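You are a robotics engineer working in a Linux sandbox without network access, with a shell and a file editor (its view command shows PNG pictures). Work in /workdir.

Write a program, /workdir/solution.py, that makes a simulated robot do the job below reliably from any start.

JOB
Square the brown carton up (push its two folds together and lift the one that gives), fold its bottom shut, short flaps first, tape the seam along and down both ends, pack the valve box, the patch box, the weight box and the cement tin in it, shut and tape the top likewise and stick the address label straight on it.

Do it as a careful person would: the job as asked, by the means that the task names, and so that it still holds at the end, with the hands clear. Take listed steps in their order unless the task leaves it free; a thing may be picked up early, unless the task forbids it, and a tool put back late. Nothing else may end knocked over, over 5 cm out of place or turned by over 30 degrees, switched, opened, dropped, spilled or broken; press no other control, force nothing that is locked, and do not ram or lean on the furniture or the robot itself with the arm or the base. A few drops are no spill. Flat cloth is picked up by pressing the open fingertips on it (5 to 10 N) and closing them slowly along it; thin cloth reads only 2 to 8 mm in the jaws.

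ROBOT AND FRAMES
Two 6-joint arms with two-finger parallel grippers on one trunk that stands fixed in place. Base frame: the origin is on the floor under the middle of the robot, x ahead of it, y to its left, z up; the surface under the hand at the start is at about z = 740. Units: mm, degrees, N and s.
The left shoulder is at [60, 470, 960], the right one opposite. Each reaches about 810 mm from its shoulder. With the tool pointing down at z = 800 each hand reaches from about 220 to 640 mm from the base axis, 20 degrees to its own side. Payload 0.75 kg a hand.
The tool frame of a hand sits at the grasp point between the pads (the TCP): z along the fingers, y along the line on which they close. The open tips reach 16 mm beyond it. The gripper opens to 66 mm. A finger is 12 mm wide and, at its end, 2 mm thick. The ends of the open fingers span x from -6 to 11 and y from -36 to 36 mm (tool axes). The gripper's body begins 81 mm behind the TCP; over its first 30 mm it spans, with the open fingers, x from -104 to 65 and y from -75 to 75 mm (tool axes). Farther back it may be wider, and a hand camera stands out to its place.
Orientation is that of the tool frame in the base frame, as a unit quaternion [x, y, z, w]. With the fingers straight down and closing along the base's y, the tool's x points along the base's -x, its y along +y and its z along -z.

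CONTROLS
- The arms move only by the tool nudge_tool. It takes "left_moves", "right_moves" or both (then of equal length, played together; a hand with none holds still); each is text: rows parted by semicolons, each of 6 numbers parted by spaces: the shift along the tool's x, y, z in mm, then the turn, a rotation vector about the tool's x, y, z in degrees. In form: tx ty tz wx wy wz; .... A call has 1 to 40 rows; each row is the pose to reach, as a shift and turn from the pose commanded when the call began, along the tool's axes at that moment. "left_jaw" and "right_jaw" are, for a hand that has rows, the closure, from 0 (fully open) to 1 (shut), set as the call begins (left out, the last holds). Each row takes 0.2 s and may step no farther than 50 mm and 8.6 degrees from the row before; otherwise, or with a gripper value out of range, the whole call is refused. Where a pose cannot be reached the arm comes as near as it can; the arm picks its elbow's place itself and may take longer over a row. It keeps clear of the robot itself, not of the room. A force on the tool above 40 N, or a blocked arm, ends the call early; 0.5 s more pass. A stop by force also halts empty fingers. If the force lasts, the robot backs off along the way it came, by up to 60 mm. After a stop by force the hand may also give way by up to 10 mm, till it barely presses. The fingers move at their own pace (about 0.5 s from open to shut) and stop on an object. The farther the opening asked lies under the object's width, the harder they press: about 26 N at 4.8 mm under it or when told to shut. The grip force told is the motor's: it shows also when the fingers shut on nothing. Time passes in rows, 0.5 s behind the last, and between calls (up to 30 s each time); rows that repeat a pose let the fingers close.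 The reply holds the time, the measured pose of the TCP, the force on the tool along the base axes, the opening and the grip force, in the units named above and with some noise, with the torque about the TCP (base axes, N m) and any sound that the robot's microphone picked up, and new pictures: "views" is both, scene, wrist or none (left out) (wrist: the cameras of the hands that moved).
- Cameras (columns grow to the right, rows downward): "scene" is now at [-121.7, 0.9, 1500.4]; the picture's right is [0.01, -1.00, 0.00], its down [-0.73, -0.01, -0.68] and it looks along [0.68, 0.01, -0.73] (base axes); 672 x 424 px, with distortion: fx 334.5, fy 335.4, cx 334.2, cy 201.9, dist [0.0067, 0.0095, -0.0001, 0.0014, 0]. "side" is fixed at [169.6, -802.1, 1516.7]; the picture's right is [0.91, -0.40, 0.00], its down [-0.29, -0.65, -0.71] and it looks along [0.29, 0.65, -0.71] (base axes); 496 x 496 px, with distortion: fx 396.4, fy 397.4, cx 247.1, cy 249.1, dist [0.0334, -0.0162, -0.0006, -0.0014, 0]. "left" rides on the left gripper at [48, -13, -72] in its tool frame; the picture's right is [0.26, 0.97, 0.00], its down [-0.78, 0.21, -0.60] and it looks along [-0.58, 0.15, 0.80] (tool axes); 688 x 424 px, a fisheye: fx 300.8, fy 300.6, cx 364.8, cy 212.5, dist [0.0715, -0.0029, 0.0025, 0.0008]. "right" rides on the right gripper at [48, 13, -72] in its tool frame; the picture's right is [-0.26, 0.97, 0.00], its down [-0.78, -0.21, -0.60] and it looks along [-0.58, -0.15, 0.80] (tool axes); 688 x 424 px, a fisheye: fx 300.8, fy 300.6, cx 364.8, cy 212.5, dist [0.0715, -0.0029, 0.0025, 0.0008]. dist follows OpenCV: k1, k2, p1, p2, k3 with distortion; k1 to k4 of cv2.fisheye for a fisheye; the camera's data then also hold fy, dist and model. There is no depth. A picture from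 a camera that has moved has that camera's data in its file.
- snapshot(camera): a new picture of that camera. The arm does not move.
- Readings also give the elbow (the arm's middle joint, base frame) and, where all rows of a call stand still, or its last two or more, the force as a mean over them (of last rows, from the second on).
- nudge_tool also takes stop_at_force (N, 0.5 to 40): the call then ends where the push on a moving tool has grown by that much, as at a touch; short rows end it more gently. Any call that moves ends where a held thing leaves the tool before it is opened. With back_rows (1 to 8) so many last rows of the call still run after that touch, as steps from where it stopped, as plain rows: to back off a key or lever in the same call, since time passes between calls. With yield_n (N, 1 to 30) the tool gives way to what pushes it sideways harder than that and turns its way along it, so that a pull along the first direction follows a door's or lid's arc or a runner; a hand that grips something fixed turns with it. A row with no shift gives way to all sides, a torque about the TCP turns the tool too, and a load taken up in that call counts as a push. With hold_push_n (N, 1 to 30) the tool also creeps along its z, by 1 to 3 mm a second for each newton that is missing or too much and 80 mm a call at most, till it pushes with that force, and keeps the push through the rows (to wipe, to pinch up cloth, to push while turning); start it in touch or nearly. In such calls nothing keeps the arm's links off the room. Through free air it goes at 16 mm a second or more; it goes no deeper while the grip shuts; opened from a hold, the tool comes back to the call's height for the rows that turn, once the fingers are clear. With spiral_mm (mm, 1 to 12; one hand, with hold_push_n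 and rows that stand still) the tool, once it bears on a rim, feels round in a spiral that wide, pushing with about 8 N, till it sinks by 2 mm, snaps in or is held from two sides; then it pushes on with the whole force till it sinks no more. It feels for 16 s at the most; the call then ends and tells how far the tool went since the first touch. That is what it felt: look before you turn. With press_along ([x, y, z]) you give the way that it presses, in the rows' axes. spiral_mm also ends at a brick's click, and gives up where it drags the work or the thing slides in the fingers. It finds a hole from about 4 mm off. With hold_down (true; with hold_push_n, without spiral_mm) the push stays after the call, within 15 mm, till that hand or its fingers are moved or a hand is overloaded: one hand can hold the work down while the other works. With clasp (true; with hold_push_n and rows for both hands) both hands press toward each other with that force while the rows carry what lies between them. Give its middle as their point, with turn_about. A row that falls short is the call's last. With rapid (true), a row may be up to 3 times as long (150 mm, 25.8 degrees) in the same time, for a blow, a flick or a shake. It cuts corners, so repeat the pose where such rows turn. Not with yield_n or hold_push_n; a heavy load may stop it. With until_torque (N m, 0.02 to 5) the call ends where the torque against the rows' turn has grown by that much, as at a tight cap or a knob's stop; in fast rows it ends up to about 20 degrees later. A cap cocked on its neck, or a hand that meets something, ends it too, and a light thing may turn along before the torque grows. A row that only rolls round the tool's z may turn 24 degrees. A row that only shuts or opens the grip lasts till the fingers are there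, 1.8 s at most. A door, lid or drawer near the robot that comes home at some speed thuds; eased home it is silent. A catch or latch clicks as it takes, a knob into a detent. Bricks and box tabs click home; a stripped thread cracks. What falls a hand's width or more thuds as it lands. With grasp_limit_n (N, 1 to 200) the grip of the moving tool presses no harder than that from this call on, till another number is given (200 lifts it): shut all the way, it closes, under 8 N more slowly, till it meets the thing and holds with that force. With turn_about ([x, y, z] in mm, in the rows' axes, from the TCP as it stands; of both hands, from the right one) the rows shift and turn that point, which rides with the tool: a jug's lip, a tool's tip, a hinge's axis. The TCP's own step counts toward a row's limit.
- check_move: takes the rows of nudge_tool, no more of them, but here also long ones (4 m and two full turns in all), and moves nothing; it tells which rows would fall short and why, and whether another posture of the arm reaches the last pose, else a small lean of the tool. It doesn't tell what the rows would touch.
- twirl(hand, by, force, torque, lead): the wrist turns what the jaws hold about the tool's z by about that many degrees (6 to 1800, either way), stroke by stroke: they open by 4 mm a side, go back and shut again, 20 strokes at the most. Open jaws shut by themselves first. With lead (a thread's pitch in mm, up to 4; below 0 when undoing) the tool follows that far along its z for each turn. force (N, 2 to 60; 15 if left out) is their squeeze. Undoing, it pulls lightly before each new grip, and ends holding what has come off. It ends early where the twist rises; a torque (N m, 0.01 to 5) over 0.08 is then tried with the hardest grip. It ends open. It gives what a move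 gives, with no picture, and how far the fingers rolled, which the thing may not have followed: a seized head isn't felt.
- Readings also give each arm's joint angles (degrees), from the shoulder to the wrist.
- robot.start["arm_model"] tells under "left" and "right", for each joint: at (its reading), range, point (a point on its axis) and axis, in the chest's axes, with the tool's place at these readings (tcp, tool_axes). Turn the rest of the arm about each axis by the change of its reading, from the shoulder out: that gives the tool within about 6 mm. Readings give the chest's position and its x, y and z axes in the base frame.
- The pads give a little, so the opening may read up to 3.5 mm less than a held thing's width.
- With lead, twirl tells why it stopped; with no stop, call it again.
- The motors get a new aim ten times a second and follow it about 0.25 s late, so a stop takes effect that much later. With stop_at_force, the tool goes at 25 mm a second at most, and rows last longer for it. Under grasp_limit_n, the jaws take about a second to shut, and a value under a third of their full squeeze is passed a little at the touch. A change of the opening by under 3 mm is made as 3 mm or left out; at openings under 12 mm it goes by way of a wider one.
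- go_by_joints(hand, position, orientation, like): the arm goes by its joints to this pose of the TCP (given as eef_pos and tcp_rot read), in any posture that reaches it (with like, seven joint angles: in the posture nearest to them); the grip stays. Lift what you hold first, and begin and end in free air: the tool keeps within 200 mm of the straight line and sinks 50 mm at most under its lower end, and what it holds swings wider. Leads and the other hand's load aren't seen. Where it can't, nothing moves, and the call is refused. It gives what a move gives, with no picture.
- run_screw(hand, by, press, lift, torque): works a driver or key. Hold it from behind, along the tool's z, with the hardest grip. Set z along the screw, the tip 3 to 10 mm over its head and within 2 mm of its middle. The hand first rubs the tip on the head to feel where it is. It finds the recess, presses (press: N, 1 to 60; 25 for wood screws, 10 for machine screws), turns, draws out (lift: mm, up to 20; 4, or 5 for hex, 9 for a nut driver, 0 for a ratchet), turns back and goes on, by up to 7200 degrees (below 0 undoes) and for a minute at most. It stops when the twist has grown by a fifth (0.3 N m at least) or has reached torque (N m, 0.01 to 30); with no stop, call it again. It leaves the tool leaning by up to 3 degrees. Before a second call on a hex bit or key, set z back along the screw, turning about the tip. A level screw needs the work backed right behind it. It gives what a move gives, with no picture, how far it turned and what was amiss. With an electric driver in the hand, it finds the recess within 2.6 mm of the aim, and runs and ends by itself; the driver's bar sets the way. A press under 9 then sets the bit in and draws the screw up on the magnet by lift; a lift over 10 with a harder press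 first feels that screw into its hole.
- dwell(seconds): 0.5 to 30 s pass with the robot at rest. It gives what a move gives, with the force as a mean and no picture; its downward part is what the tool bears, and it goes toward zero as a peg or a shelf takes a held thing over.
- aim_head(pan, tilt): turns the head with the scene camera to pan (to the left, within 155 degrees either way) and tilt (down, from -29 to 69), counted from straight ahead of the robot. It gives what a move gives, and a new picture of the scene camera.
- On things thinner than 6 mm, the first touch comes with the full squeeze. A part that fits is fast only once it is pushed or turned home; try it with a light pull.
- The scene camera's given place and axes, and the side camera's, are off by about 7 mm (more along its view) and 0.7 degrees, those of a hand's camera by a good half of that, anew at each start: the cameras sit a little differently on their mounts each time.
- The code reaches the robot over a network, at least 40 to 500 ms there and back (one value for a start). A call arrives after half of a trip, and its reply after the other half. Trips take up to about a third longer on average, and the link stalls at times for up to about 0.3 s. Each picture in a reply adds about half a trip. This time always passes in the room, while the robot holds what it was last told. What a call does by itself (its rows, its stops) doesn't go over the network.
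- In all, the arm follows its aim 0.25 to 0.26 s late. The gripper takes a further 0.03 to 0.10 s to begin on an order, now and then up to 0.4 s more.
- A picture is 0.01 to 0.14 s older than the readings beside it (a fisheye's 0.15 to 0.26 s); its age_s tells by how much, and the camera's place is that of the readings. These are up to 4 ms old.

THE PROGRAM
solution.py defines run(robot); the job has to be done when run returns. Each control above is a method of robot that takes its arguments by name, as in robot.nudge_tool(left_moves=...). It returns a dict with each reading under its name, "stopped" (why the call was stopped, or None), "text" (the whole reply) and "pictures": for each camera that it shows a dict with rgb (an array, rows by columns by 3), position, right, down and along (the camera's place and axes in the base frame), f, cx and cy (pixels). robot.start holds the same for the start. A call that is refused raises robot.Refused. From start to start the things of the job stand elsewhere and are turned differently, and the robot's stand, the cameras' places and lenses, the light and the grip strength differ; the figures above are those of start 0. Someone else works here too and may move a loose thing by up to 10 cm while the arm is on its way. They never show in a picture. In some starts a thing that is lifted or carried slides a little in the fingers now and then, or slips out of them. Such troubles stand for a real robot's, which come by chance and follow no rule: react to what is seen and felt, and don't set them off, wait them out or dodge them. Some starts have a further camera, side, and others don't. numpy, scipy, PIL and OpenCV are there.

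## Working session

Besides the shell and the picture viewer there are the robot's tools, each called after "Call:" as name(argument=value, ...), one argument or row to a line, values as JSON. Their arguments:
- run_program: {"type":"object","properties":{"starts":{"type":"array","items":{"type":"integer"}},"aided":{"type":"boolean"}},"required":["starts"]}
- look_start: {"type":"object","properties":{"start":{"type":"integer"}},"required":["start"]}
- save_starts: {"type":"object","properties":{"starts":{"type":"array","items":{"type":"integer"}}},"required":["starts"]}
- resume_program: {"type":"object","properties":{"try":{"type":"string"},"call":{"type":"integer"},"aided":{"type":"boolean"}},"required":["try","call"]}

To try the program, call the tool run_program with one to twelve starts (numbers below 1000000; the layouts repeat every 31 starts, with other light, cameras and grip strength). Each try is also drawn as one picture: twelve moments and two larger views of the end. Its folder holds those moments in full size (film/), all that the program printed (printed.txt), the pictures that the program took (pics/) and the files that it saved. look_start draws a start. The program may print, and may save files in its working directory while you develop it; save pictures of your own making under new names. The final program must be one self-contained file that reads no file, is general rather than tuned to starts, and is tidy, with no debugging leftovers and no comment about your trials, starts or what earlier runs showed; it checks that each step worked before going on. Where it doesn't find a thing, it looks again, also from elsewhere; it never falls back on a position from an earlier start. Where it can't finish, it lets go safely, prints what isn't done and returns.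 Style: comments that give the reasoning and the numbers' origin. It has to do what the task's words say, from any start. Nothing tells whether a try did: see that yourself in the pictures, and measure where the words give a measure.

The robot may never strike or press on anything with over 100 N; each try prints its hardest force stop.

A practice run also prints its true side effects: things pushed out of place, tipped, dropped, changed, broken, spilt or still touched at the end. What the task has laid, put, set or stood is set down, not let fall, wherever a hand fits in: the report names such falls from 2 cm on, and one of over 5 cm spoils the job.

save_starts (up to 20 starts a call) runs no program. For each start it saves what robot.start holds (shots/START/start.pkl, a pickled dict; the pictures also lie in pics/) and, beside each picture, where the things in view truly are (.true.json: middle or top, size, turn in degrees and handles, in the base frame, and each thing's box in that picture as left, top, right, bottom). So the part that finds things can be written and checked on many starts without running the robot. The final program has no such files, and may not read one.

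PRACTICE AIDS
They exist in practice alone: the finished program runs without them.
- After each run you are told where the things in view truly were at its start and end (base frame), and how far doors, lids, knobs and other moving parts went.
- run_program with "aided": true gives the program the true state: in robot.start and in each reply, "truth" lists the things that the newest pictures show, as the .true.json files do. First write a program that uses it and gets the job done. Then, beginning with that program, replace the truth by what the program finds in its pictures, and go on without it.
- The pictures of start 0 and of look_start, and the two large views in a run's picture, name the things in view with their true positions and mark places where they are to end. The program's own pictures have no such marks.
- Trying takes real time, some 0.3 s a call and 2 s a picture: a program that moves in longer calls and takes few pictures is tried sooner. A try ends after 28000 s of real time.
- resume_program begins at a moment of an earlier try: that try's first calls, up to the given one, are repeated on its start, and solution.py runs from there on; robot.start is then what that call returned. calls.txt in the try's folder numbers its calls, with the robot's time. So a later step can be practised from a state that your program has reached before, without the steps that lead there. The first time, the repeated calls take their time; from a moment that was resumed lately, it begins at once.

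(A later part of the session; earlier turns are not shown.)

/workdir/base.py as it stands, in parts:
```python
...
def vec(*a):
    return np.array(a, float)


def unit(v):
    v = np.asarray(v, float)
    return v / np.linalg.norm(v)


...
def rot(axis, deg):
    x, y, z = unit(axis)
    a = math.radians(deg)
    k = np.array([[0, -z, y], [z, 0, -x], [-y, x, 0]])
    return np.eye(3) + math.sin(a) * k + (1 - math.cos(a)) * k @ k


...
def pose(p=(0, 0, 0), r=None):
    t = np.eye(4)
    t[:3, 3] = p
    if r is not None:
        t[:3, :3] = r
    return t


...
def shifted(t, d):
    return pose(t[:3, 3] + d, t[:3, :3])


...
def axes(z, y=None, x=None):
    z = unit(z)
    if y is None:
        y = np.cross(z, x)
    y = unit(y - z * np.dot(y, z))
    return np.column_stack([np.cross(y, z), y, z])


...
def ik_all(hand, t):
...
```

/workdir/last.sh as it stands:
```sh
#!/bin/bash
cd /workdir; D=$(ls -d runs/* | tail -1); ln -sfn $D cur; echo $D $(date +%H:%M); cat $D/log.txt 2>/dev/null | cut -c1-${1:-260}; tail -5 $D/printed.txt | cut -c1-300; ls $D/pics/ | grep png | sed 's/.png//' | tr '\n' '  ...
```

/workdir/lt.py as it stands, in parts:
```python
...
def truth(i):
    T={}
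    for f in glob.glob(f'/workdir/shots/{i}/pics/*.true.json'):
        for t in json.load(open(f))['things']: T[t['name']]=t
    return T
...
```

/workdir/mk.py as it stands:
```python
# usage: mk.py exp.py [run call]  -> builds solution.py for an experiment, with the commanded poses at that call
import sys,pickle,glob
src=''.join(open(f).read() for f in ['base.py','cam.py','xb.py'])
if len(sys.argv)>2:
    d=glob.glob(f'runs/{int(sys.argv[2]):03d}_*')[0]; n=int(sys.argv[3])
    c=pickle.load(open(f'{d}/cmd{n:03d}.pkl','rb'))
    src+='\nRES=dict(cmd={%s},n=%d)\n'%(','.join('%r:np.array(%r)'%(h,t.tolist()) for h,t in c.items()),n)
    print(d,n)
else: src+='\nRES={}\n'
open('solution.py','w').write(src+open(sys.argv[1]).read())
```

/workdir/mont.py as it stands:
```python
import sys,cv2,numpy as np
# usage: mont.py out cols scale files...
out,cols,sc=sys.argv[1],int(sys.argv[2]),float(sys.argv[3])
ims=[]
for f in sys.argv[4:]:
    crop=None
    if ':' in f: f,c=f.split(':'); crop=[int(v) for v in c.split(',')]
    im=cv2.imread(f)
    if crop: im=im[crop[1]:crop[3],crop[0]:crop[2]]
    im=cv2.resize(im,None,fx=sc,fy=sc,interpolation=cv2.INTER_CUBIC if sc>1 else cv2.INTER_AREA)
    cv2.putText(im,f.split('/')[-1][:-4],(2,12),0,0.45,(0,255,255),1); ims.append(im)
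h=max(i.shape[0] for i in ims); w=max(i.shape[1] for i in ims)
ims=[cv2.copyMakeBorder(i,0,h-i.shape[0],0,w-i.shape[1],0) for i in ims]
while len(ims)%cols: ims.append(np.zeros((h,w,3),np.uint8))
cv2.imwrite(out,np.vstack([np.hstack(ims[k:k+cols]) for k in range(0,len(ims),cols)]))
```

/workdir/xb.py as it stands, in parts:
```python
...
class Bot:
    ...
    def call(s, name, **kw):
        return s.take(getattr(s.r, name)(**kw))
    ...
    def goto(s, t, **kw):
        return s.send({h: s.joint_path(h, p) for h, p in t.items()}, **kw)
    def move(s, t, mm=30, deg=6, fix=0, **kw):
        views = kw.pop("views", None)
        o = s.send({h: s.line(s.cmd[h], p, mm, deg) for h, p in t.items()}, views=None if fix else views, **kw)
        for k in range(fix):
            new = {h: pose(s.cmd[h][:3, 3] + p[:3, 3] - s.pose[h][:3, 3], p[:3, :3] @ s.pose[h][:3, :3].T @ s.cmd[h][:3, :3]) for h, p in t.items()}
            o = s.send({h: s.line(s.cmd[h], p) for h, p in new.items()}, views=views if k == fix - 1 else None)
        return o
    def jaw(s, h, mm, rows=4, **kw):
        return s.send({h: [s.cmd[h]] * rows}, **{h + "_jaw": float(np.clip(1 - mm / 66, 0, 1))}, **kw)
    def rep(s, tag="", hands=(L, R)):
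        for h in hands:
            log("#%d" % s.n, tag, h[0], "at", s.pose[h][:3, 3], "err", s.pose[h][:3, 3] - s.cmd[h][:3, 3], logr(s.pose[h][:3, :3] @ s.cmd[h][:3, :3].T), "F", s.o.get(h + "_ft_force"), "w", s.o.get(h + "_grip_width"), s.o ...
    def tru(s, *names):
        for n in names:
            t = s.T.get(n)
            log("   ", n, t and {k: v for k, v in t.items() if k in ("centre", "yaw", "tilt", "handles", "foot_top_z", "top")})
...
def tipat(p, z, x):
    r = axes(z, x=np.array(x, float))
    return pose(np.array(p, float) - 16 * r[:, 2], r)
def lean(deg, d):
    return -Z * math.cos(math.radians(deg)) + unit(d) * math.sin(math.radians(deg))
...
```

Call:
resume_program(
  try="011_start8",
  call=51,
  aided=true,
)

```text
start 8: the program ran to its end; ended at 87 s after 13 calls; force stops 0; side effects: depot valves is still touched; picture: runs/012_start8/film.png
truly, at the start (base frame, mm): brown carton middle [393.0, -13.0, 742.0], turned -90.0 degrees; valve box middle [305.0, 192.0, 761.0], turned -29.0 degrees; brown carton inside top [349.0, -13.0, 828.0], turned -90.0 degrees; patch box middle [346.0, 364.0, 756.0], turned -57.0 degrees; weight box middle [446.0, 322.0, 757.0], turned -13.0 degrees; cement tin middle [467.0, 173.0, 766.0], turned -117.0 degrees; address label middle [568.0, 277.0, 815.0], turned -107.0 degrees; brown carton left wall middle [394.0, 22.0, 749.0], turned to 2.0 degrees (shut 90.0, open 0.0); brown carton left bottom flap middle [304.0, 23.0, 749.0], turned to 0.0 degrees (shut 90.0, open 0.0); brown carton front bottom flap middle [300.0, -12.0, 742.0], turned to 0.0 degrees (shut 90.0, open 0.0); brown carton left top flap middle [484.0, 21.0, 749.0], turned to 0.0 degrees (shut 90.0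, open 0.0); brown carton front top flap middle [487.0, -14.0, 742.0], turned to 0.0 degrees (shut 90.0, open 0.0); brown carton back wall middle [392.0, -183.0, 752.0], turned to 178.0 degrees (shut 90.0, open 0.0); brown carton back bottom flap middle [298.0, -182.0, 752.0], turned to 0.0 degrees (shut 90.0, open 0.0); spare tape roll middle [470.0, 450.0, 764.0], turned -90.0 degrees; brown carton back top flap middle [486.0, -184.0, 752.0], turned to 0.0 degrees (shut 90.0, open 0.0)
truly, at the end (base frame, mm): brown carton middle [418.0, 16.0, 742.0], turned -88.0 degrees; valve box middle [305.0, 191.0, 761.0], turned -28.0 degrees; brown carton inside top [374.0, 15.0, 828.0], turned -88.0 degrees; patch box middle [346.0, 364.0, 756.0], turned -57.0 degrees; weight box middle [446.0, 322.0, 757.0], turned -13.0 degrees; cement tin middle [483.0, 173.0, 766.0], turned -120.0 degrees; address label middle [568.0, 277.0, 815.0], turned -107.0 degrees; brown carton left wall middle [417.0, 61.0, 783.0], turned to 26.2 degrees (shut 90.0, open 0.0); brown carton left bottom flap middle [327.0, 58.0, 783.0], turned to 0.0 degrees (shut 90.0, open 0.0); brown carton left top flap middle [507.0, 64.0, 783.0], turned to 0.0 degrees (shut 90.0, open 0.0); brown carton right wall middle [424.0, -181.0, 780.0], turned to 26.2 degrees (shut 90.0, open 0.0); brown carton back wall middle [423.0, -136.0, 821.0], turned to 153.8 degrees (shut 90.0, open 0.0); brown carton front bottom flap middle [325.0, 14.0, 742.0], turned to 0.0 degrees (shut 90.0, open 0.0); brown carton right bottom flap middle [334.0, -183.0, 779.0], turned to -0.0 degrees (shut 90.0, open 0.0); brown carton right top flap middle [514.0, -178.0, 779.0], turned to -0.0 degrees (shut 90.0, open 0.0);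 brown carton front top flap middle [512.0, 19.0, 742.0], turned to 0.0 degrees (shut 90.0, open 0.0)
truly, parts that move: brown carton left wall turns from 90 (shut) to 0 (open) degrees: 2 at the start, 2 to 90.7 on the way, 26.2 at the end; brown carton left bottom flap turns from 90 (shut) to 0 (open) degrees: 0 at the start, 0 to 0 on the way, 0 at the end; brown carton front bottom flap turns from 90 (shut) to 0 (open) degrees: 0 at the start, 0 to 0 on the way, 0 at the end; brown carton left top flap turns from 90 (shut) to 0 (open) degrees: 0 at the start, 0 to 0 on the way, 0 at the end; brown carton front top flap turns from 90 (shut) to 0 (open) degrees: 0 at the start, 0 to 0 on the way, 0 at the end; brown carton back wall turns from 90 (shut) to 0 (open) degrees: 178 at the start, 89.3 to 178 on the way, 153.8 at the end; brown carton back bottom flap turns from 90 (shut) to 0 (open) degrees: 0 at the start, 0 to 0 on the way, 0 at the end; brown carton back top flap turns from 90 (shut) to 0 (open) degrees: 0 at the start, 0 to 0 on the way, 0 at the end
```

```bash
/workdir/last.sh 200; cd /workdir; rm v/a.png; python3 mont.py v/a.png 2 1 cur/pics/*side.png runs/011_start8/pics/078_scene.png
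```

```text
runs/012_start8 18:06
#54 back r at [ 406.8 -152.5  903.3] err [1.8 2.5 1.8] [ 0.7  0.4 -0.2] F [7.3, 2.4, -0.6] w 66.0 0.1
    #54 carton C[419, 9, 742] y-87 t0 Kbf=0 Kw=98[420, -17, 913] fbf=0 lbf=0 ltf=0 lw=81[414, 118, 828] rbf=0 rtf=0 rw=81[425, -126, 827]
#56 back r at [ 406.4 -182.6  896.9] err [1.4 2.4 1.4] [ 0.7  0.3 -0.1] F [6.7, 1.8, -1.4] w 66.0 0.0
    #56 carton C[419, 13, 742] y-88 t0 Kbf=0 Kw=111[421, -49, 904] fbf=0 lbf=0 ltf=0 lw=68[416, 104, 824] rbf=0 rtf=0 rw=68[424, -140, 822]
#58 back r at [ 407.2 -211.4  892.4] err [2.2 3.6 6.9] [ 0.9 -0.6 -0. ] F [2.2, 2.1, 4.6] w 66.0 0.0
    #58 carton C[418, 16, 742] y-88 t0 Kbf=0 Ktf=0 Kw=153[423, -136, 821] fbf=0 lbf=0 ltf=0 lw=26[417, 61, 783] rbf=0 rw=26[424, -181, 780]
#60 back r at [ 406.9 -241.5  877.6] err [1.9 3.5 6.1] [ 1.  -0.7 -0.1] F [2.1, 2.0, 3.9] w 66.0 0.0
    #60 carton C[418, 16, 742] y-88 t0 Kbf=0 Kw=153[423, -136, 821] fbf=0 lbf=0 ltf=0 lw=26[417, 61, 783] rbf=0 rtf=0 rw=26[424, -181, 780]
#62 back r at [ 406.4 -270.9  858.4] err [1.4 4.1 4.9] [ 0.9 -0.5  0.1] F [-0.5, 1.7, 4.6] w 66.0 0.1
    #62 carton C[418, 16, 742] y-88 t0 Kw=153[423, -136, 821] fbf=0 ftf=0 lbf=0 ltf=0 lw=26[417, 61, 783] rbf=0 rtf=0 rw=26[424, -181, 780]
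    #64 carton C[418, 16, 742] y-88 t0 Kw=153[423, -136, 821] fbf=0 ftf=0 lbf=0 ltf=0 lw=26[417, 61, 783] rbf=0 rtf=0 rw=26[424, -181, 780]
066_scene 067_side 069_scene 071_scene 073_scene 075_scene 077_scene 080_scene 
```

View /workdir/v/a.png

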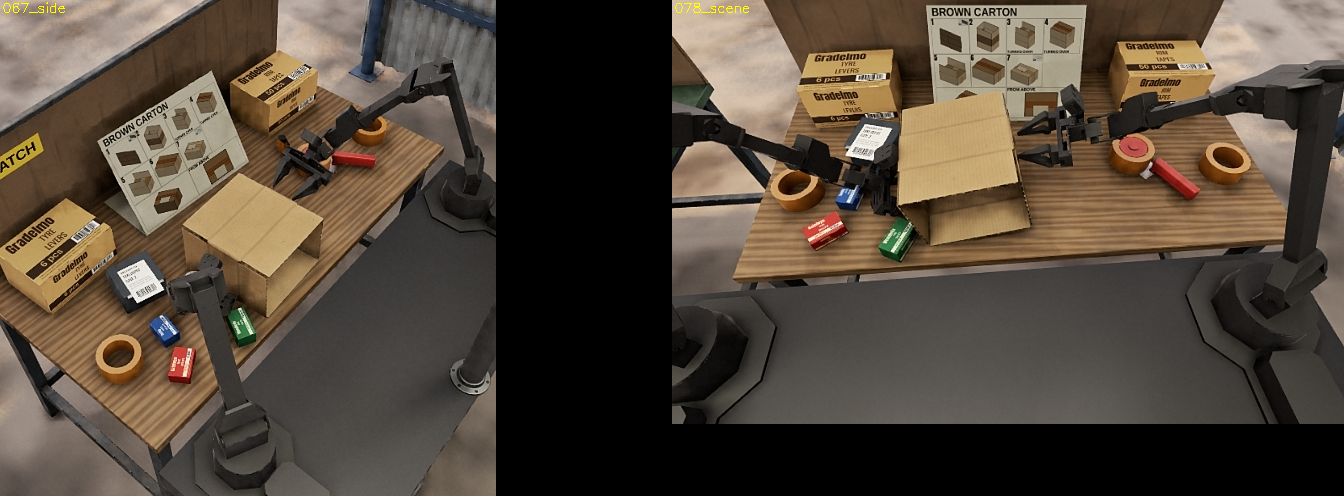

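```bash
cd /workdir
cat >> xb.py <<'E'
def gun_frame(t):
    r = rot(Z, t["yaw"])
    return pose(np.array(t["centre"]) + r @ vec(141.5, -50.5, 0), r)
def gun_grip(phi, x, z=-5):
    return pose((x, 33, z), axes(lean(phi, X), Y))
def gun_at(p, alpha, travel=-X):
    a = math.radians(alpha); t = unit(travel)
    xg = -t * math.cos(a) - Z * math.sin(a); zg = np.cross(Z, t)
    return pose(p, np.column_stack([xg, np.cross(zg, xg), zg]))
E
cat > exp4.py <<'E'
def run(robot):
    b = Bot(robot)
    b.call("aim_head", pan=-18, tilt=52)
    G = gun_frame(b.T["red tape gun"]); H = gun_grip(50, -225)
    g = G @ H
    b.goto({L: tipat((400, -30, 900), lean(25, -Y), Y), R: shifted(g, 110 * Z)}, right_jaw=0.25)
    b.move({R: shifted(g, 40 * Z)}, fix=1, views="wrist"); b.rep("above", [R])
    b.move({R: g}, mm=10, fix=1, views="wrist"); b.rep("at", [R])
    b.jaw(R, 0); b.rep("shut", [R])
    b.move({R: shifted(b.cmd[R], 60 * Z)}, mm=8, views="scene"); b.rep("lift", [R]); b.tru("red tape gun")
    b.move({R: shifted(b.cmd[R], 120 * Z)}, mm=15, views="scene"); b.rep("lift", [R]); b.tru("red tape gun")
    b.goto({R: gun_at((520, -400, 900), 60) @ H}, views="scene"); b.rep("up", [R]); b.tru("red tape gun")
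    b.move({R: gun_at((520, -230, 800), 60) @ H, L: tipat((400, -75, 752), lean(30, -Y), Y)}, fix=1, views="both"); b.rep("over"); b.tru("red tape gun")
    b.call("snapshot", camera="side")
E
python3 mk.py exp4.py; python3 - <<'E'
exec(open('/workdir/dev.py').read()); exec(open('xb.py').read())
G=gun_frame(dict(centre=[463,-573,769],yaw=5)); H=gun_grip(50,-225); g=G@H
print(g[:3,3],ik_all(R,g),ik_all(R,shifted(g,110*Z)),ik_all(R,shifted(g,180*Z)))
for p,a in [((520,-400,900),60),((520,-230,800),60),((340,-230,765),60),((340,-230,765),140),((530,-130,810),85),((290,-130,810),40)]: t=gun_at(p,a)@H; print(p,a,t[:3,3],ik_all(R,t))
E
```

```text
[ 381.3 -597.7  764. ] [array([-39.9,  29.5, 146.6, -47.3, -47.3,   3.7])] [array([ -39.9,    1. ,  147.8,  103.7,   33.8, -138.9]), array([-39.9,   1. , 147.8, -76.3, -33.8,  41.1])] [array([ -39.9,  -13. ,  143.1,   75.3,   34. , -105.1]), array([ -39.9,  -13. ,  143.1, -104.7,  -34. ,   74.9])]
(520, -400, 900) 60 [ 436.1 -395.  1111.4] [array([-10.1, -10.3, 104.5,  47.5,  71.8,  58.9]), array([ -10.1,  -10.3,  104.5, -132.5,  -71.8, -121.1])]
(520, -230, 800) 60 [ 436.1 -225.  1011.4] [array([ 21.3,  -2.6, 115.9,  50.7,  36.5,  66.2]), array([  21.3,   -2.6,  115.9, -129.3,  -36.5, -113.8])]
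(340, -230, 765) 60 [ 256.1 -225.   976.4] [array([ 44.3, -29.9, 147.9,  38.1,  18.2,  91.4]), array([  44.3,  -29.9,  147.9, -141.9,  -18.2,  -88.6])]
(340, -230, 765) 140 [ 533.6 -225.   884.3] []
(530, -130, 810) 85 [ 543.3 -125.  1037. ] [array([ 24.7,  34.2,  53. ,  35.5,  73. , 108.3]), array([  24.7,   34.2,   53. , -144.5,  -73. ,  -71.7])]
(290, -130, 810) 40 [ 138.9 -125.   979.9] [array([ 100. ,  -13.9,  142.5,  -85.6,   43.8, -125.2]), array([100. , -13.9, 142.5,  94.4, -43.8,  54.8])]
```

```bash
cd /workdir && ls && cat base.py && cat cam.py
```

```text
base.py
cam.py
cur
dev.py
exp0.py
exp1.py
exp2.py
exp3.py
exp4.py
kin.py
last.sh
log.txt
lt.py
mk.py
mont.py
pics
runs
shots
solution.py
start0
v
xb.py
import math
import time

import cv2
import numpy as np
from scipy import ndimage
from scipy.optimize import least_squares
from scipy.spatial.transform import Rotation

L, R = "left", "right"
X, Y, Z = np.eye(3)
TABLE = 740.0
SHOULDER = {L: np.array([60.0, 470.0, 960.0]), R: np.array([60.0, -470.0, 960.0])}
MIRROR = {L: -1.0, R: 1.0}
UPPER = np.array([59.55, 0.0, 300.0])
FOREARM, WRIST = 300.0, 199.7
Q_LO = np.array([-175.0, -104, 2, -175, -105, -175])
Q_HI = np.array([175.0, 70, 178, 175, 126, 175])


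def vec(*a):
    return np.array(a, float)


def unit(v):
    v = np.asarray(v, float)
    return v / np.linalg.norm(v)


def norm(v):
    return float(np.linalg.norm(v))


def rot(axis, deg):
    x, y, z = unit(axis)
    a = math.radians(deg)
    k = np.array([[0, -z, y], [z, 0, -x], [-y, x, 0]])
    return np.eye(3) + math.sin(a) * k + (1 - math.cos(a)) * k @ k


def rotv(v):
    a = norm(v)
    return np.eye(3) if a < 1e-9 else rot(v, a)


def logr(m):
    return np.degrees(Rotation.from_matrix(m).as_rotvec())


def pose(p=(0, 0, 0), r=None):
    t = np.eye(4)
    t[:3, 3] = p
    if r is not None:
        t[:3, :3] = r
    return t


def inv(t):
    return pose(-t[:3, :3].T @ t[:3, 3], t[:3, :3].T)


def at(t, p):
    return np.asarray(p, float) @ t[:3, :3].T + t[:3, 3]


def shifted(t, d):
    return pose(t[:3, 3] + d, t[:3, :3])


def turned(t, r, about):
    return pose(about + r @ (t[:3, 3] - about), r @ t[:3, :3])


def axes(z, y=None, x=None):
    z = unit(z)
    if y is None:
        y = np.cross(z, x)
    y = unit(y - z * np.dot(y, z))
    return np.column_stack([np.cross(y, z), y, z])


def blend(a, b, s):
    return pose(a[:3, 3] * (1 - s) + b[:3, 3] * s, a[:3, :3] @ rotv(s * logr(a[:3, :3].T @ b[:3, :3])))


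def gap(a, b):
    return norm(a[:3, 3] - b[:3, 3]), norm(logr(a[:3, :3].T @ b[:3, :3]))


def wrap(a, period=360.0):
    return (a + period / 2) % period - period / 2


def links(hand, q):
    m = MIRROR[hand]
    r2 = rot(Z, m * q[0]) @ rot(Y, q[1])
    r3 = r2 @ rot(Y, q[2])
    elbow = SHOULDER[hand] + r2 @ UPPER
    wrist = elbow + r3[:, 2] * FOREARM
    r6 = r3 @ rot(Z, m * q[3]) @ rot(Y, q[4]) @ rot(Z, m * q[5])
    return elbow, wrist, pose(wrist + r6[:, 2] * WRIST, r6)


def fk(hand, q):
    return links(hand, q)[2]


def ik_all(hand, t):
    m = MIRROR[hand]
    w = t[:3, 3] - WRIST * t[:3, 2] - SHOULDER[hand]
    d, up = norm(w), norm(UPPER)
    c = (d * d - up * up - FOREARM ** 2) / (2 * up * FOREARM)
    if abs(c) > 1:
        return []
    bend = math.acos(c)
    knee = math.atan2(UPPER[0], UPPER[2])
    q1 = math.degrees(math.atan2(w[1], w[0]))
    q2 = math.degrees(math.atan2(math.hypot(w[0], w[1]), w[2]) - knee
                      - math.atan2(FOREARM * math.sin(bend), up + FOREARM * math.cos(bend)))
    q3 = math.degrees(bend + knee)
    r = (rot(Z, q1) @ rot(Y, q2 + q3)).T @ t[:3, :3]
    out = []
    for s in (1, -1):
        q5 = s * math.degrees(math.acos(np.clip(r[2, 2], -1, 1)))
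        q4 = math.degrees(math.atan2(s * r[1, 2], s * r[0, 2]))
        q6 = math.degrees(math.atan2(s * r[2, 1], -s * r[2, 0]))
        q = vec(m * q1, q2, q3, m * q4, q5, m * q6)
        if np.all(q >= Q_LO) and np.all(q <= Q_HI):
            out.append(q)
    return out


def ik(hand, t, near=None):
    qs = ik_all(hand, t)
    if not qs:
        return None
    near = vec(0, 0, 90, 0, 60, 0) if near is None else near
    return min(qs, key=lambda q: np.abs(q - near)[3:].sum())


class View:
    """One picture with its camera model."""

    def __init__(self, pic):
        self.rgb = pic["rgb"]
        u, _, vt = np.linalg.svd(np.column_stack([pic["right"], pic["down"], pic["along"]]))
        self.pose = pose(pic["position"], u @ vt)
        self.f = vec(pic["f"], pic.get("fy", pic["f"]))
        self.c = vec(pic["cx"], pic["cy"])
        self.k = np.array(pic.get("dist", np.zeros(5)), float)
        self.fisheye = pic.get("model") == "fisheye"

    @property
    def eye(self):
        return self.pose[:3, 3]

    def _bend(self, a):
        k = self.k
        return a * (1 + k[0] * a ** 2 + k[1] * a ** 4 + k[2] * a ** 6 + k[3] * a ** 8)

    def _warp(self, x, y):
        k = self.k
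        r2 = np.minimum(x * x + y * y, 4.0)
        g = 1 + k[0] * r2 + k[1] * r2 ** 2 + k[4] * r2 ** 3
        return (x * g + 2 * k[2] * x * y + k[3] * (r2 + 2 * x * x),
                y * g + k[2] * (r2 + 2 * y * y) + 2 * k[3] * x * y)

    def pixel(self, points):
        p = at(inv(self.pose), points)
        x, y, z = p[..., 0], p[..., 1], p[..., 2]
        if self.fisheye:
            r = np.hypot(x, y) + 1e-9
            g = self._bend(np.minimum(np.arctan2(r, z), 1.7)) / r
            u, v = x * g, y * g
        else:
            z = np.maximum(z, 1.0)
            u, v = self._warp(x / z, y / z)
        return np.stack([u, v], -1) * self.f + self.c

    def ray(self, pixels):
        m = (np.asarray(pixels, float) - self.c) / self.f
        u, v = m[..., 0], m[..., 1]
        if self.fisheye:
            r = np.hypot(u, v) + 1e-9
            a = r.copy()
            for _ in range(12):
                a = a - 0.8 * (self._bend(a) - r)
            d = np.stack([u / r * np.sin(a), v / r * np.sin(a), np.cos(a)], -1)
        else:
            x, y = u.copy(), v.copy()
            for _ in range(8):
                a, b = self._warp(x, y)
                x, y = x + u - a, y + v - b
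            d = np.stack([x, y, np.ones_like(x)], -1)
            d /= np.linalg.norm(d, axis=-1, keepdims=True)
        return d @ self.pose[:3, :3].T

    def on_plane(self, pixels, point, normal=Z):
        d = self.ray(pixels)
        return self.eye + d * (np.dot(np.subtract(point, self.eye), normal) / (d @ normal))[..., None]

    def at_height(self, pixels, z):
        return self.on_plane(pixels, vec(0, 0, z))

    def sample(self, points, image=None):
        uv = self.pixel(points).astype(np.float32)
        return cv2.remap(self.rgb if image is None else image, uv[..., 0], uv[..., 1], cv2.INTER_LINEAR)
```

```bash
cd /workdir && cat xb.py && cat exp4.py && cat mk.py last.sh dev.py mont.py lt.py
```

```text
# ---- experiment helpers
LOG = open("log.txt", "w")
def log(*a):
    print(*a, file=LOG); LOG.flush()
np.set_printoptions(precision=1, suppress=True, linewidth=200)
import pickle
class Bot:
    def __init__(s, robot, cmd=None, n=0):
        s.r = robot; s.n = n - 1; s.T = {}
        s.take(robot.start)
        s.cmd = cmd or {h: s.pose[h].copy() for h in (L, R)}
    def take(s, o):
        s.o = {**getattr(s, "o", {}), **o}; s.n += 1
        if L + "_eef_pos" in o:
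            s.pose = {h: pose(o[h + "_eef_pos"], Rotation.from_quat(o[h + "_tcp_rot"]).as_matrix()) for h in (L, R)}
            s.q = {h: np.delete(np.array(o[h + "_joint angles"], float), 2) for h in (L, R)}
        if o.get("pictures"):
            s.T = {t["name"]: t for t in o.get("truth", [])}
        if hasattr(s, "cmd"):
            pickle.dump(s.cmd, open("cmd%03d.pkl" % s.n, "wb"))
            extra = [l for l in o["text"].split("\n") if not l.startswith(("t:", "left_", "right_", "chest", "head", "left joints", "right joints"))]
            if extra and extra != ["taken"]: log("  #%d" % s.n, extra)
        return o
    def call(s, name, **kw):
        return s.take(getattr(s.r, name)(**kw))
    def send(s, paths, **kw):
        n = max(len(p) for p in paths.values())
        views = kw.pop("views", None)
        for i in range(0, n, 40):
            args = {}
            for h, p in paths.items():
                p = (list(p) + [p[-1]] * n)[i:min(n, i + 40)]
                c = inv(s.cmd[h])
                args[h + "_moves"] = ";".join(" ".join("%.2f" % v for v in np.r_[(c @ t)[:3, 3], logr((c @ t)[:3, :3])]) for t in p)
                s.cmd[h] = p[-1]
            if views and i + 40 >= n: args["views"] = views
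            o = s.take(s.r.nudge_tool(**args, **kw))
            if o["stopped"]:
                log("STOP", o["stopped"])
                for h in paths: s.cmd[h] = s.pose[h].copy()
                break
        return o
    def line(s, a, b, mm=40, deg=8):
        d, r = gap(a, b)
        n = max(1, math.ceil(max(d / mm, r / deg)))
        return [blend(a, b, (i + 1) / n) for i in range(n)]
    def joint_path(s, h, t):
        q0 = ik(h, s.cmd[h], s.q[h]); q1 = ik(h, t, q0)
        assert q1 is not None, "no ik %s %s" % (h, t)
        n = 2
        while True:
            p = [fk(h, q0 + (q1 - q0) * i / n) for i in range(n + 1)]
            if all(gap(a, b)[0] < 45 and gap(a, b)[1] < 8 for a, b in zip(p, p[1:])): return p[1:]
            n += 1
    def goto(s, t, **kw):
        return s.send({h: s.joint_path(h, p) for h, p in t.items()}, **kw)
    def move(s, t, mm=30, deg=6, fix=0, **kw):
        views = kw.pop("views", None)
        o = s.send({h: s.line(s.cmd[h], p, mm, deg) for h, p in t.items()}, views=None if fix else views, **kw)
        for k in range(fix):
            new = {h: pose(s.cmd[h][:3, 3] + p[:3, 3] - s.pose[h][:3, 3], p[:3, :3] @ s.pose[h][:3, :3].T @ s.cmd[h][:3, :3]) for h, p in t.items()}
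            o = s.send({h: s.line(s.cmd[h], p) for h, p in new.items()}, views=views if k == fix - 1 else None)
        return o
    def jaw(s, h, mm, rows=4, **kw):
        return s.send({h: [s.cmd[h]] * rows}, **{h + "_jaw": float(np.clip(1 - mm / 66, 0, 1))}, **kw)
    def rep(s, tag="", hands=(L, R)):
        for h in hands:
            log("#%d" % s.n, tag, h[0], "at", s.pose[h][:3, 3], "err", s.pose[h][:3, 3] - s.cmd[h][:3, 3], logr(s.pose[h][:3, :3] @ s.cmd[h][:3, :3].T), "F", s.o.get(h + "_ft_force"), "w", s.o.get(h + "_grip_width"), s.o.get(h + "_finger_force"))
    def tru(s, *names):
        for n in names:
            t = s.T.get(n)
            log("   ", n, t and {k: v for k, v in t.items() if k in ("centre", "yaw", "tilt", "handles", "foot_top_z", "top")})
    def carton(s):
        out = []
        for n, t in sorted(s.T.items()):
            if n.startswith("brown carton"):
                k = "".join(w[0] for w in n.split()[2:]) if "back" not in n else "K" + "".join(w[0] for w in n.split()[3:])
                if "now" in t: out.append("%s=%d" % (k, t["now"]) + (str([int(v) for v in t["centre"]]) if "wall" in n else ""))
                elif "centre" in t: out.append("C%s y%d t%d" % ([int(v) for v in t["centre"]], t["yaw"], t["tilt"]))
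        log("    #%d carton" % s.n, " ".join(out))

CAM = {L: pose((48, -13, -72), axes((-0.58, 0.15, 0.80), vec(-0.78, 0.21, -0.60))), R: pose((48, 13, -72), axes((-0.58, -0.15, 0.80), vec(-0.78, -0.21, -0.60)))}
def look(h, eye, target, far):
    return pose(eye, axes(np.subtract(target, eye), np.array(far, float))) @ inv(CAM[h])
def down(p, yaw=0):
    return pose(p, rot(Z, yaw) @ axes(-Z, Y))
def tipat(p, z, x):
    r = axes(z, x=np.array(x, float))
    return pose(np.array(p, float) - 16 * r[:, 2], r)
def lean(deg, d):
    return -Z * math.cos(math.radians(deg)) + unit(d) * math.sin(math.radians(deg))
def state(b):
    b.call("snapshot", camera="scene")
def gun_frame(t):
    r = rot(Z, t["yaw"])
    return pose(np.array(t["centre"]) + r @ vec(141.5, -50.5, 0), r)
def gun_grip(phi, x, z=-5):
    return pose((x, 33, z), axes(lean(phi, X), Y))
def gun_at(p, alpha, travel=-X):
    a = math.radians(alpha); t = unit(travel)
    xg = -t * math.cos(a) - Z * math.sin(a); zg = np.cross(Z, t)
    return pose(p, np.column_stack([xg, np.cross(zg, xg), zg]))
def run(robot):
    b = Bot(robot)
    b.call("aim_head", pan=-18, tilt=52)
    G = gun_frame(b.T["red tape gun"]); H = gun_grip(50, -225)
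    g = G @ H
    b.goto({L: tipat((400, -30, 900), lean(25, -Y), Y), R: shifted(g, 110 * Z)}, right_jaw=0.25)
    b.move({R: shifted(g, 40 * Z)}, fix=1, views="wrist"); b.rep("above", [R])
    b.move({R: g}, mm=10, fix=1, views="wrist"); b.rep("at", [R])
    b.jaw(R, 0); b.rep("shut", [R])
    b.move({R: shifted(b.cmd[R], 60 * Z)}, mm=8, views="scene"); b.rep("lift", [R]); b.tru("red tape gun")
    b.move({R: shifted(b.cmd[R], 120 * Z)}, mm=15, views="scene"); b.rep("lift", [R]); b.tru("red tape gun")
    b.goto({R: gun_at((520, -400, 900), 60) @ H}, views="scene"); b.rep("up", [R]); b.tru("red tape gun")
    b.move({R: gun_at((520, -230, 800), 60) @ H, L: tipat((400, -75, 752), lean(30, -Y), Y)}, fix=1, views="both"); b.rep("over"); b.tru("red tape gun")
    b.call("snapshot", camera="side")
# usage: mk.py exp.py [run call]  -> builds solution.py for an experiment, with the commanded poses at that call
import sys,pickle,glob
src=''.join(open(f).read() for f in ['base.py','cam.py','xb.py'])
if len(sys.argv)>2:
    d=glob.glob(f'runs/{int(sys.argv[2]):03d}_*')[0]; n=int(sys.argv[3])
    c=pickle.load(open(f'{d}/cmd{n:03d}.pkl','rb'))
    src+='\nRES=dict(cmd={%s},n=%d)\n'%(','.join('%r:np.array(%r)'%(h,t.tolist()) for h,t in c.items()),n)
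    print(d,n)
else: src+='\nRES={}\n'
open('solution.py','w').write(src+open(sys.argv[1]).read())
#!/bin/bash
cd /workdir; D=$(ls -d runs/* | tail -1); ln -sfn $D cur; echo $D $(date +%H:%M); cat $D/log.txt 2>/dev/null | cut -c1-${1:-260}; tail -5 $D/printed.txt | cut -c1-300; ls $D/pics/ | grep png | sed 's/.png//' | tr '\n' ' ' | tail -c ${2:-500}
exec(open('/workdir/base.py').read()); exec(open('/workdir/cam.py').read())
import json,glob,pickle,os,sys
from lt import truth,start
np.set_printoptions(precision=1,suppress=True,linewidth=200)
def load(f):
    f=f[:-4] if f.endswith('.png') else f
    d=json.load(open(f+'.json')); d['rgb']=cv2.imread(f+'.png')[:,:,::-1].copy(); return View(d)
def ortho(v,z,x0,x1,y0,y1,s=2.0,grid=20):
    xs=np.arange(x1,x0,-1/s); ys=np.arange(y1,y0,-1/s)
    P=np.stack(np.broadcast_arrays(xs[:,None],ys[None,:],z*1.0),-1)
    im=v.sample(P)[:,:,::-1].copy()
    if grid:
        for x in range(int(np.ceil(x0/grid)*grid),int(x1),grid):
            r=min(int((x1-x)*s),im.shape[0]-1); im[r,::3]=(255,255,0); cv2.putText(im,str(x),(0,r),0,0.35,(0,255,255),1)
        for k,y in enumerate(range(int(np.ceil(y0/grid)*grid),int(y1),grid)):
            c=min(int((y1-y)*s),im.shape[1]-1); im[::3,c]=(255,255,0); cv2.putText(im,str(y),(c-12,10+10*(k%2)),0,0.35,(0,255,255),1)
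    return im
def save(ims,name='a',cols=None):
    cols=cols or len(ims)
    h=max(i.shape[0] for i in ims); w=max(i.shape[1] for i in ims)
    ims=[cv2.copyMakeBorder(i,0,h-i.shape[0],0,w-i.shape[1],0) for i in ims]
    while len(ims)%cols: ims.append(np.zeros((h,w,3),np.uint8))
    cv2.imwrite(f'/workdir/v/{name}.png',np.vstack([np.hstack(ims[k:k+cols]) for k in range(0,len(ims),cols)]))
import sys,cv2,numpy as np
# usage: mont.py out cols scale files...
out,cols,sc=sys.argv[1],int(sys.argv[2]),float(sys.argv[3])
ims=[]
for f in sys.argv[4:]:
    crop=None
    if ':' in f: f,c=f.split(':'); crop=[int(v) for v in c.split(',')]
    im=cv2.imread(f)
    if crop: im=im[crop[1]:crop[3],crop[0]:crop[2]]
    im=cv2.resize(im,None,fx=sc,fy=sc,interpolation=cv2.INTER_CUBIC if sc>1 else cv2.INTER_AREA)
    cv2.putText(im,f.split('/')[-1][:-4],(2,12),0,0.45,(0,255,255),1); ims.append(im)
h=max(i.shape[0] for i in ims); w=max(i.shape[1] for i in ims)
ims=[cv2.copyMakeBorder(i,0,h-i.shape[0],0,w-i.shape[1],0) for i in ims]
while len(ims)%cols: ims.append(np.zeros((h,w,3),np.uint8))
cv2.imwrite(out,np.vstack([np.hstack(ims[k:k+cols]) for k in range(0,len(ims),cols)]))
import json,pickle,glob
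def truth(i):
    T={}
    for f in glob.glob(f'/workdir/shots/{i}/pics/*.true.json'):
        for t in json.load(open(f))['things']: T[t['name']]=t
    return T
def start(i): return pickle.load(open(f'/workdir/shots/{i}/start.pkl','rb'))
```

View /workdir/start0/pics/000_scene.png

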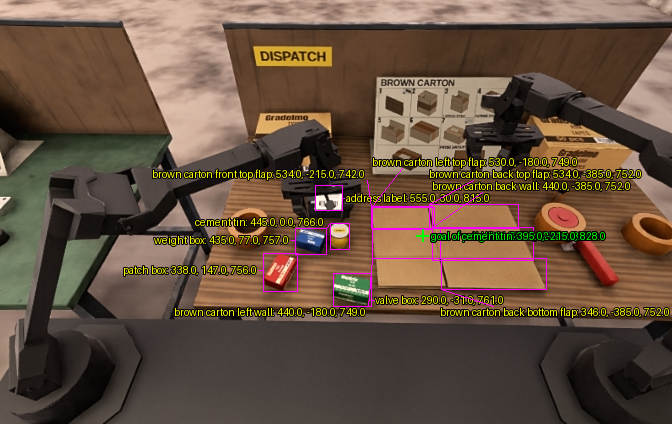

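Call:
run_program(
  starts=[15],
  aided=true,
)

```text
start 15: the program crashed; ended at 1 s after 1 calls; force stops 0; side effects: none; picture: runs/013_start15/film.png
truly, at the start (base frame, mm): brown carton middle [440.0, -165.0, 742.0], turned -90.0 degrees; valve box middle [332.0, 98.0, 761.0], turned 149.0 degrees; brown carton inside top [395.0, -165.0, 828.0], turned -90.0 degrees; patch box middle [349.0, 224.0, 756.0], turned -69.0 degrees; weight box middle [436.0, 134.0, 757.0], turned 83.0 degrees; cement tin middle [445.0, 50.0, 766.0], turned -90.0 degrees; address label middle [555.0, 80.0, 815.0], turned -90.0 degrees; brown carton left bottom flap middle [350.0, -130.0, 749.0], turned to 0.0 degrees (shut 90.0, open 0.0); brown carton front bottom flap middle [346.0, -165.0, 742.0], turned to 0.0 degrees (shut 90.0, open 0.0); brown carton left wall middle [440.0, -130.0, 749.0], turned to 2.0 degrees (shut 90.0, open 0.0); brown carton back bottom flap middle [346.0, -335.0, 752.0], turned to 0.0 degrees (shut 90.0, open 0.0); spare tape roll middle [470.0, 300.0, 764.0], turned -90.0 degrees; brown carton left top flap middle [530.0, -130.0, 749.0], turned to 0.0 degrees (shut 90.0, open 0.0); brown carton front top flap middle [534.0, -165.0, 742.0], turned to 0.0 degrees (shut 90.0, open 0.0); label feeder middle [581.0, 80.0, 777.0], turned -90.0 degrees; brown carton back wall middle [440.0, -335.0, 752.0], turned to 178.0 degrees (shut 90.0, open 0.0)
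truly, at the end (base frame, mm): brown carton middle [440.0, -165.0, 742.0], turned -90.0 degrees; valve box middle [332.0, 98.0, 761.0], turned 149.0 degrees; brown carton inside top [395.0, -165.0, 828.0], turned -90.0 degrees; patch box middle [349.0, 224.0, 756.0], turned -69.0 degrees; weight box middle [436.0, 134.0, 757.0], turned 83.0 degrees; cement tin middle [445.0, 50.0, 766.0], turned -90.0 degrees; address label middle [555.0, 80.0, 815.0], turned -90.0 degrees; brown carton left bottom flap middle [350.0, -130.0, 749.0], turned to 0.0 degrees (shut 90.0, open 0.0); brown carton front bottom flap middle [346.0, -165.0, 742.0], turned to 0.0 degrees (shut 90.0, open 0.0); brown carton left wall middle [440.0, -130.0, 749.0], turned to 2.0 degrees (shut 90.0, open 0.0); brown carton back bottom flap middle [346.0, -335.0, 752.0], turned to 0.0 degrees (shut 90.0, open 0.0); spare tape roll middle [470.0, 300.0, 764.0], turned -90.0 degrees; brown carton left top flap middle [530.0, -130.0, 749.0], turned to 0.0 degrees (shut 90.0, open 0.0); brown carton front top flap middle [534.0, -165.0, 742.0], turned to 0.0 degrees (shut 90.0, open 0.0); label feeder middle [581.0, 80.0, 777.0], turned -90.0 degrees; brown carton back wall middle [440.0, -335.0, 752.0], turned to 178.0 degrees (shut 90.0, open 0.0)
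truly, parts that move: brown carton left bottom flap turns from 90 (shut) to 0 (open) degrees: 0 at the start, 0 to 0 on the way, 0 at the end; brown carton front bottom flap turns from 90 (shut) to 0 (open) degrees: 0 at the start, 0 to 0 on the way, 0 at the end; brown carton left wall turns from 90 (shut) to 0 (open) degrees: 2 at the start, 2 to 2 on the way, 2 at the end; brown carton back bottom flap turns from 90 (shut) to 0 (open) degrees: 0 at the start, 0 to 0 on the way, 0 at the end; brown carton left top flap turns from 90 (shut) to 0 (open) degrees: 0 at the start, 0 to 0 on the way, 0 at the end; brown carton front top flap turns from 90 (shut) to 0 (open) degrees: 0 at the start, 0 to 0 on the way, 0 at the end; brown carton back wall turns from 90 (shut) to 0 (open) degrees: 178 at the start, 178 to 178 on the way, 178 at the end
Traceback (most recent call last):
  File "solution.py", line 316, in run
    G = gun_frame(b.T["red tape gun"]); H = gun_grip(50, -225)
                  ~~~^^^^^^^^^^^^^^^^
KeyError: 'red tape gun'
```

```bash
cd /workdir && ./last.sh
```

```text
runs/013_start15 18:11
  File "solution.py", line 316, in run
    G = gun_frame(b.T["red tape gun"]); H = gun_grip(50, -225)
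                  ~~~^^^^^^^^^^^^^^^^
KeyError: 'red tape gun'
000_left 000_right 000_scene 000_side 001_scene 
```

```bash
cd /workdir && python3 -c "
from lt import *
for i in range(31):
    T=truth(i); g=T.get('red tape gun'); c=T.get('brown carton')
    print(i, g and (g['centre'],g['yaw']), c and (c['centre'],c['yaw']))
"; python3 mont.py v/a.png 2 1 cur/pics/000_scene.png cur/pics/001_scene.png cur/pics/000_side.png cur/pics/000_right.png
```

```text
0 None ([440.0, -215.0, 742.0], -90.0)
1 None ([442.0, -192.0, 742.0], -75.0)
2 ([432.0, -541.0, 769.0], 8.0) None
3 None ([413.0, -130.0, 742.0], -80.0)
4 None ([471.0, -230.0, 742.0], -68.0)
5 None ([440.0, -115.0, 742.0], -90.0)
6 None ([427.0, -146.0, 742.0], -83.0)
7 None ([415.0, -142.0, 742.0], -58.0)
8 None ([393.0, -13.0, 742.0], -90.0)
9 None None
10 None ([490.0, -65.0, 742.0], -90.0)
11 None ([440.0, -215.0, 742.0], -90.0)
12 None ([440.0, -115.0, 742.0], -90.0)
13 None ([464.0, -140.0, 742.0], -74.0)
14 None ([471.0, -230.0, 742.0], -119.0)
15 None ([440.0, -165.0, 742.0], -90.0)
16 None None
17 None ([390.0, -215.0, 742.0], -90.0)
18 None ([358.0, -160.0, 742.0], -87.0)
19 None ([383.0, -177.0, 742.0], -85.0)
20 None ([396.0, -129.0, 742.0], -98.0)
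21 None ([515.0, -186.0, 742.0], -92.0)
22 None ([467.0, -269.0, 742.0], -97.0)
23 None None
24 None None
25 None ([419.0, -111.0, 742.0], -82.0)
26 None ([438.0, -158.0, 742.0], -104.0)
27 None ([427.0, -199.0, 742.0], -103.0)
28 None ([440.0, -215.0, 742.0], -90.0)
29 None None
30 None ([422.0, -121.0, 742.0], -88.0)
```

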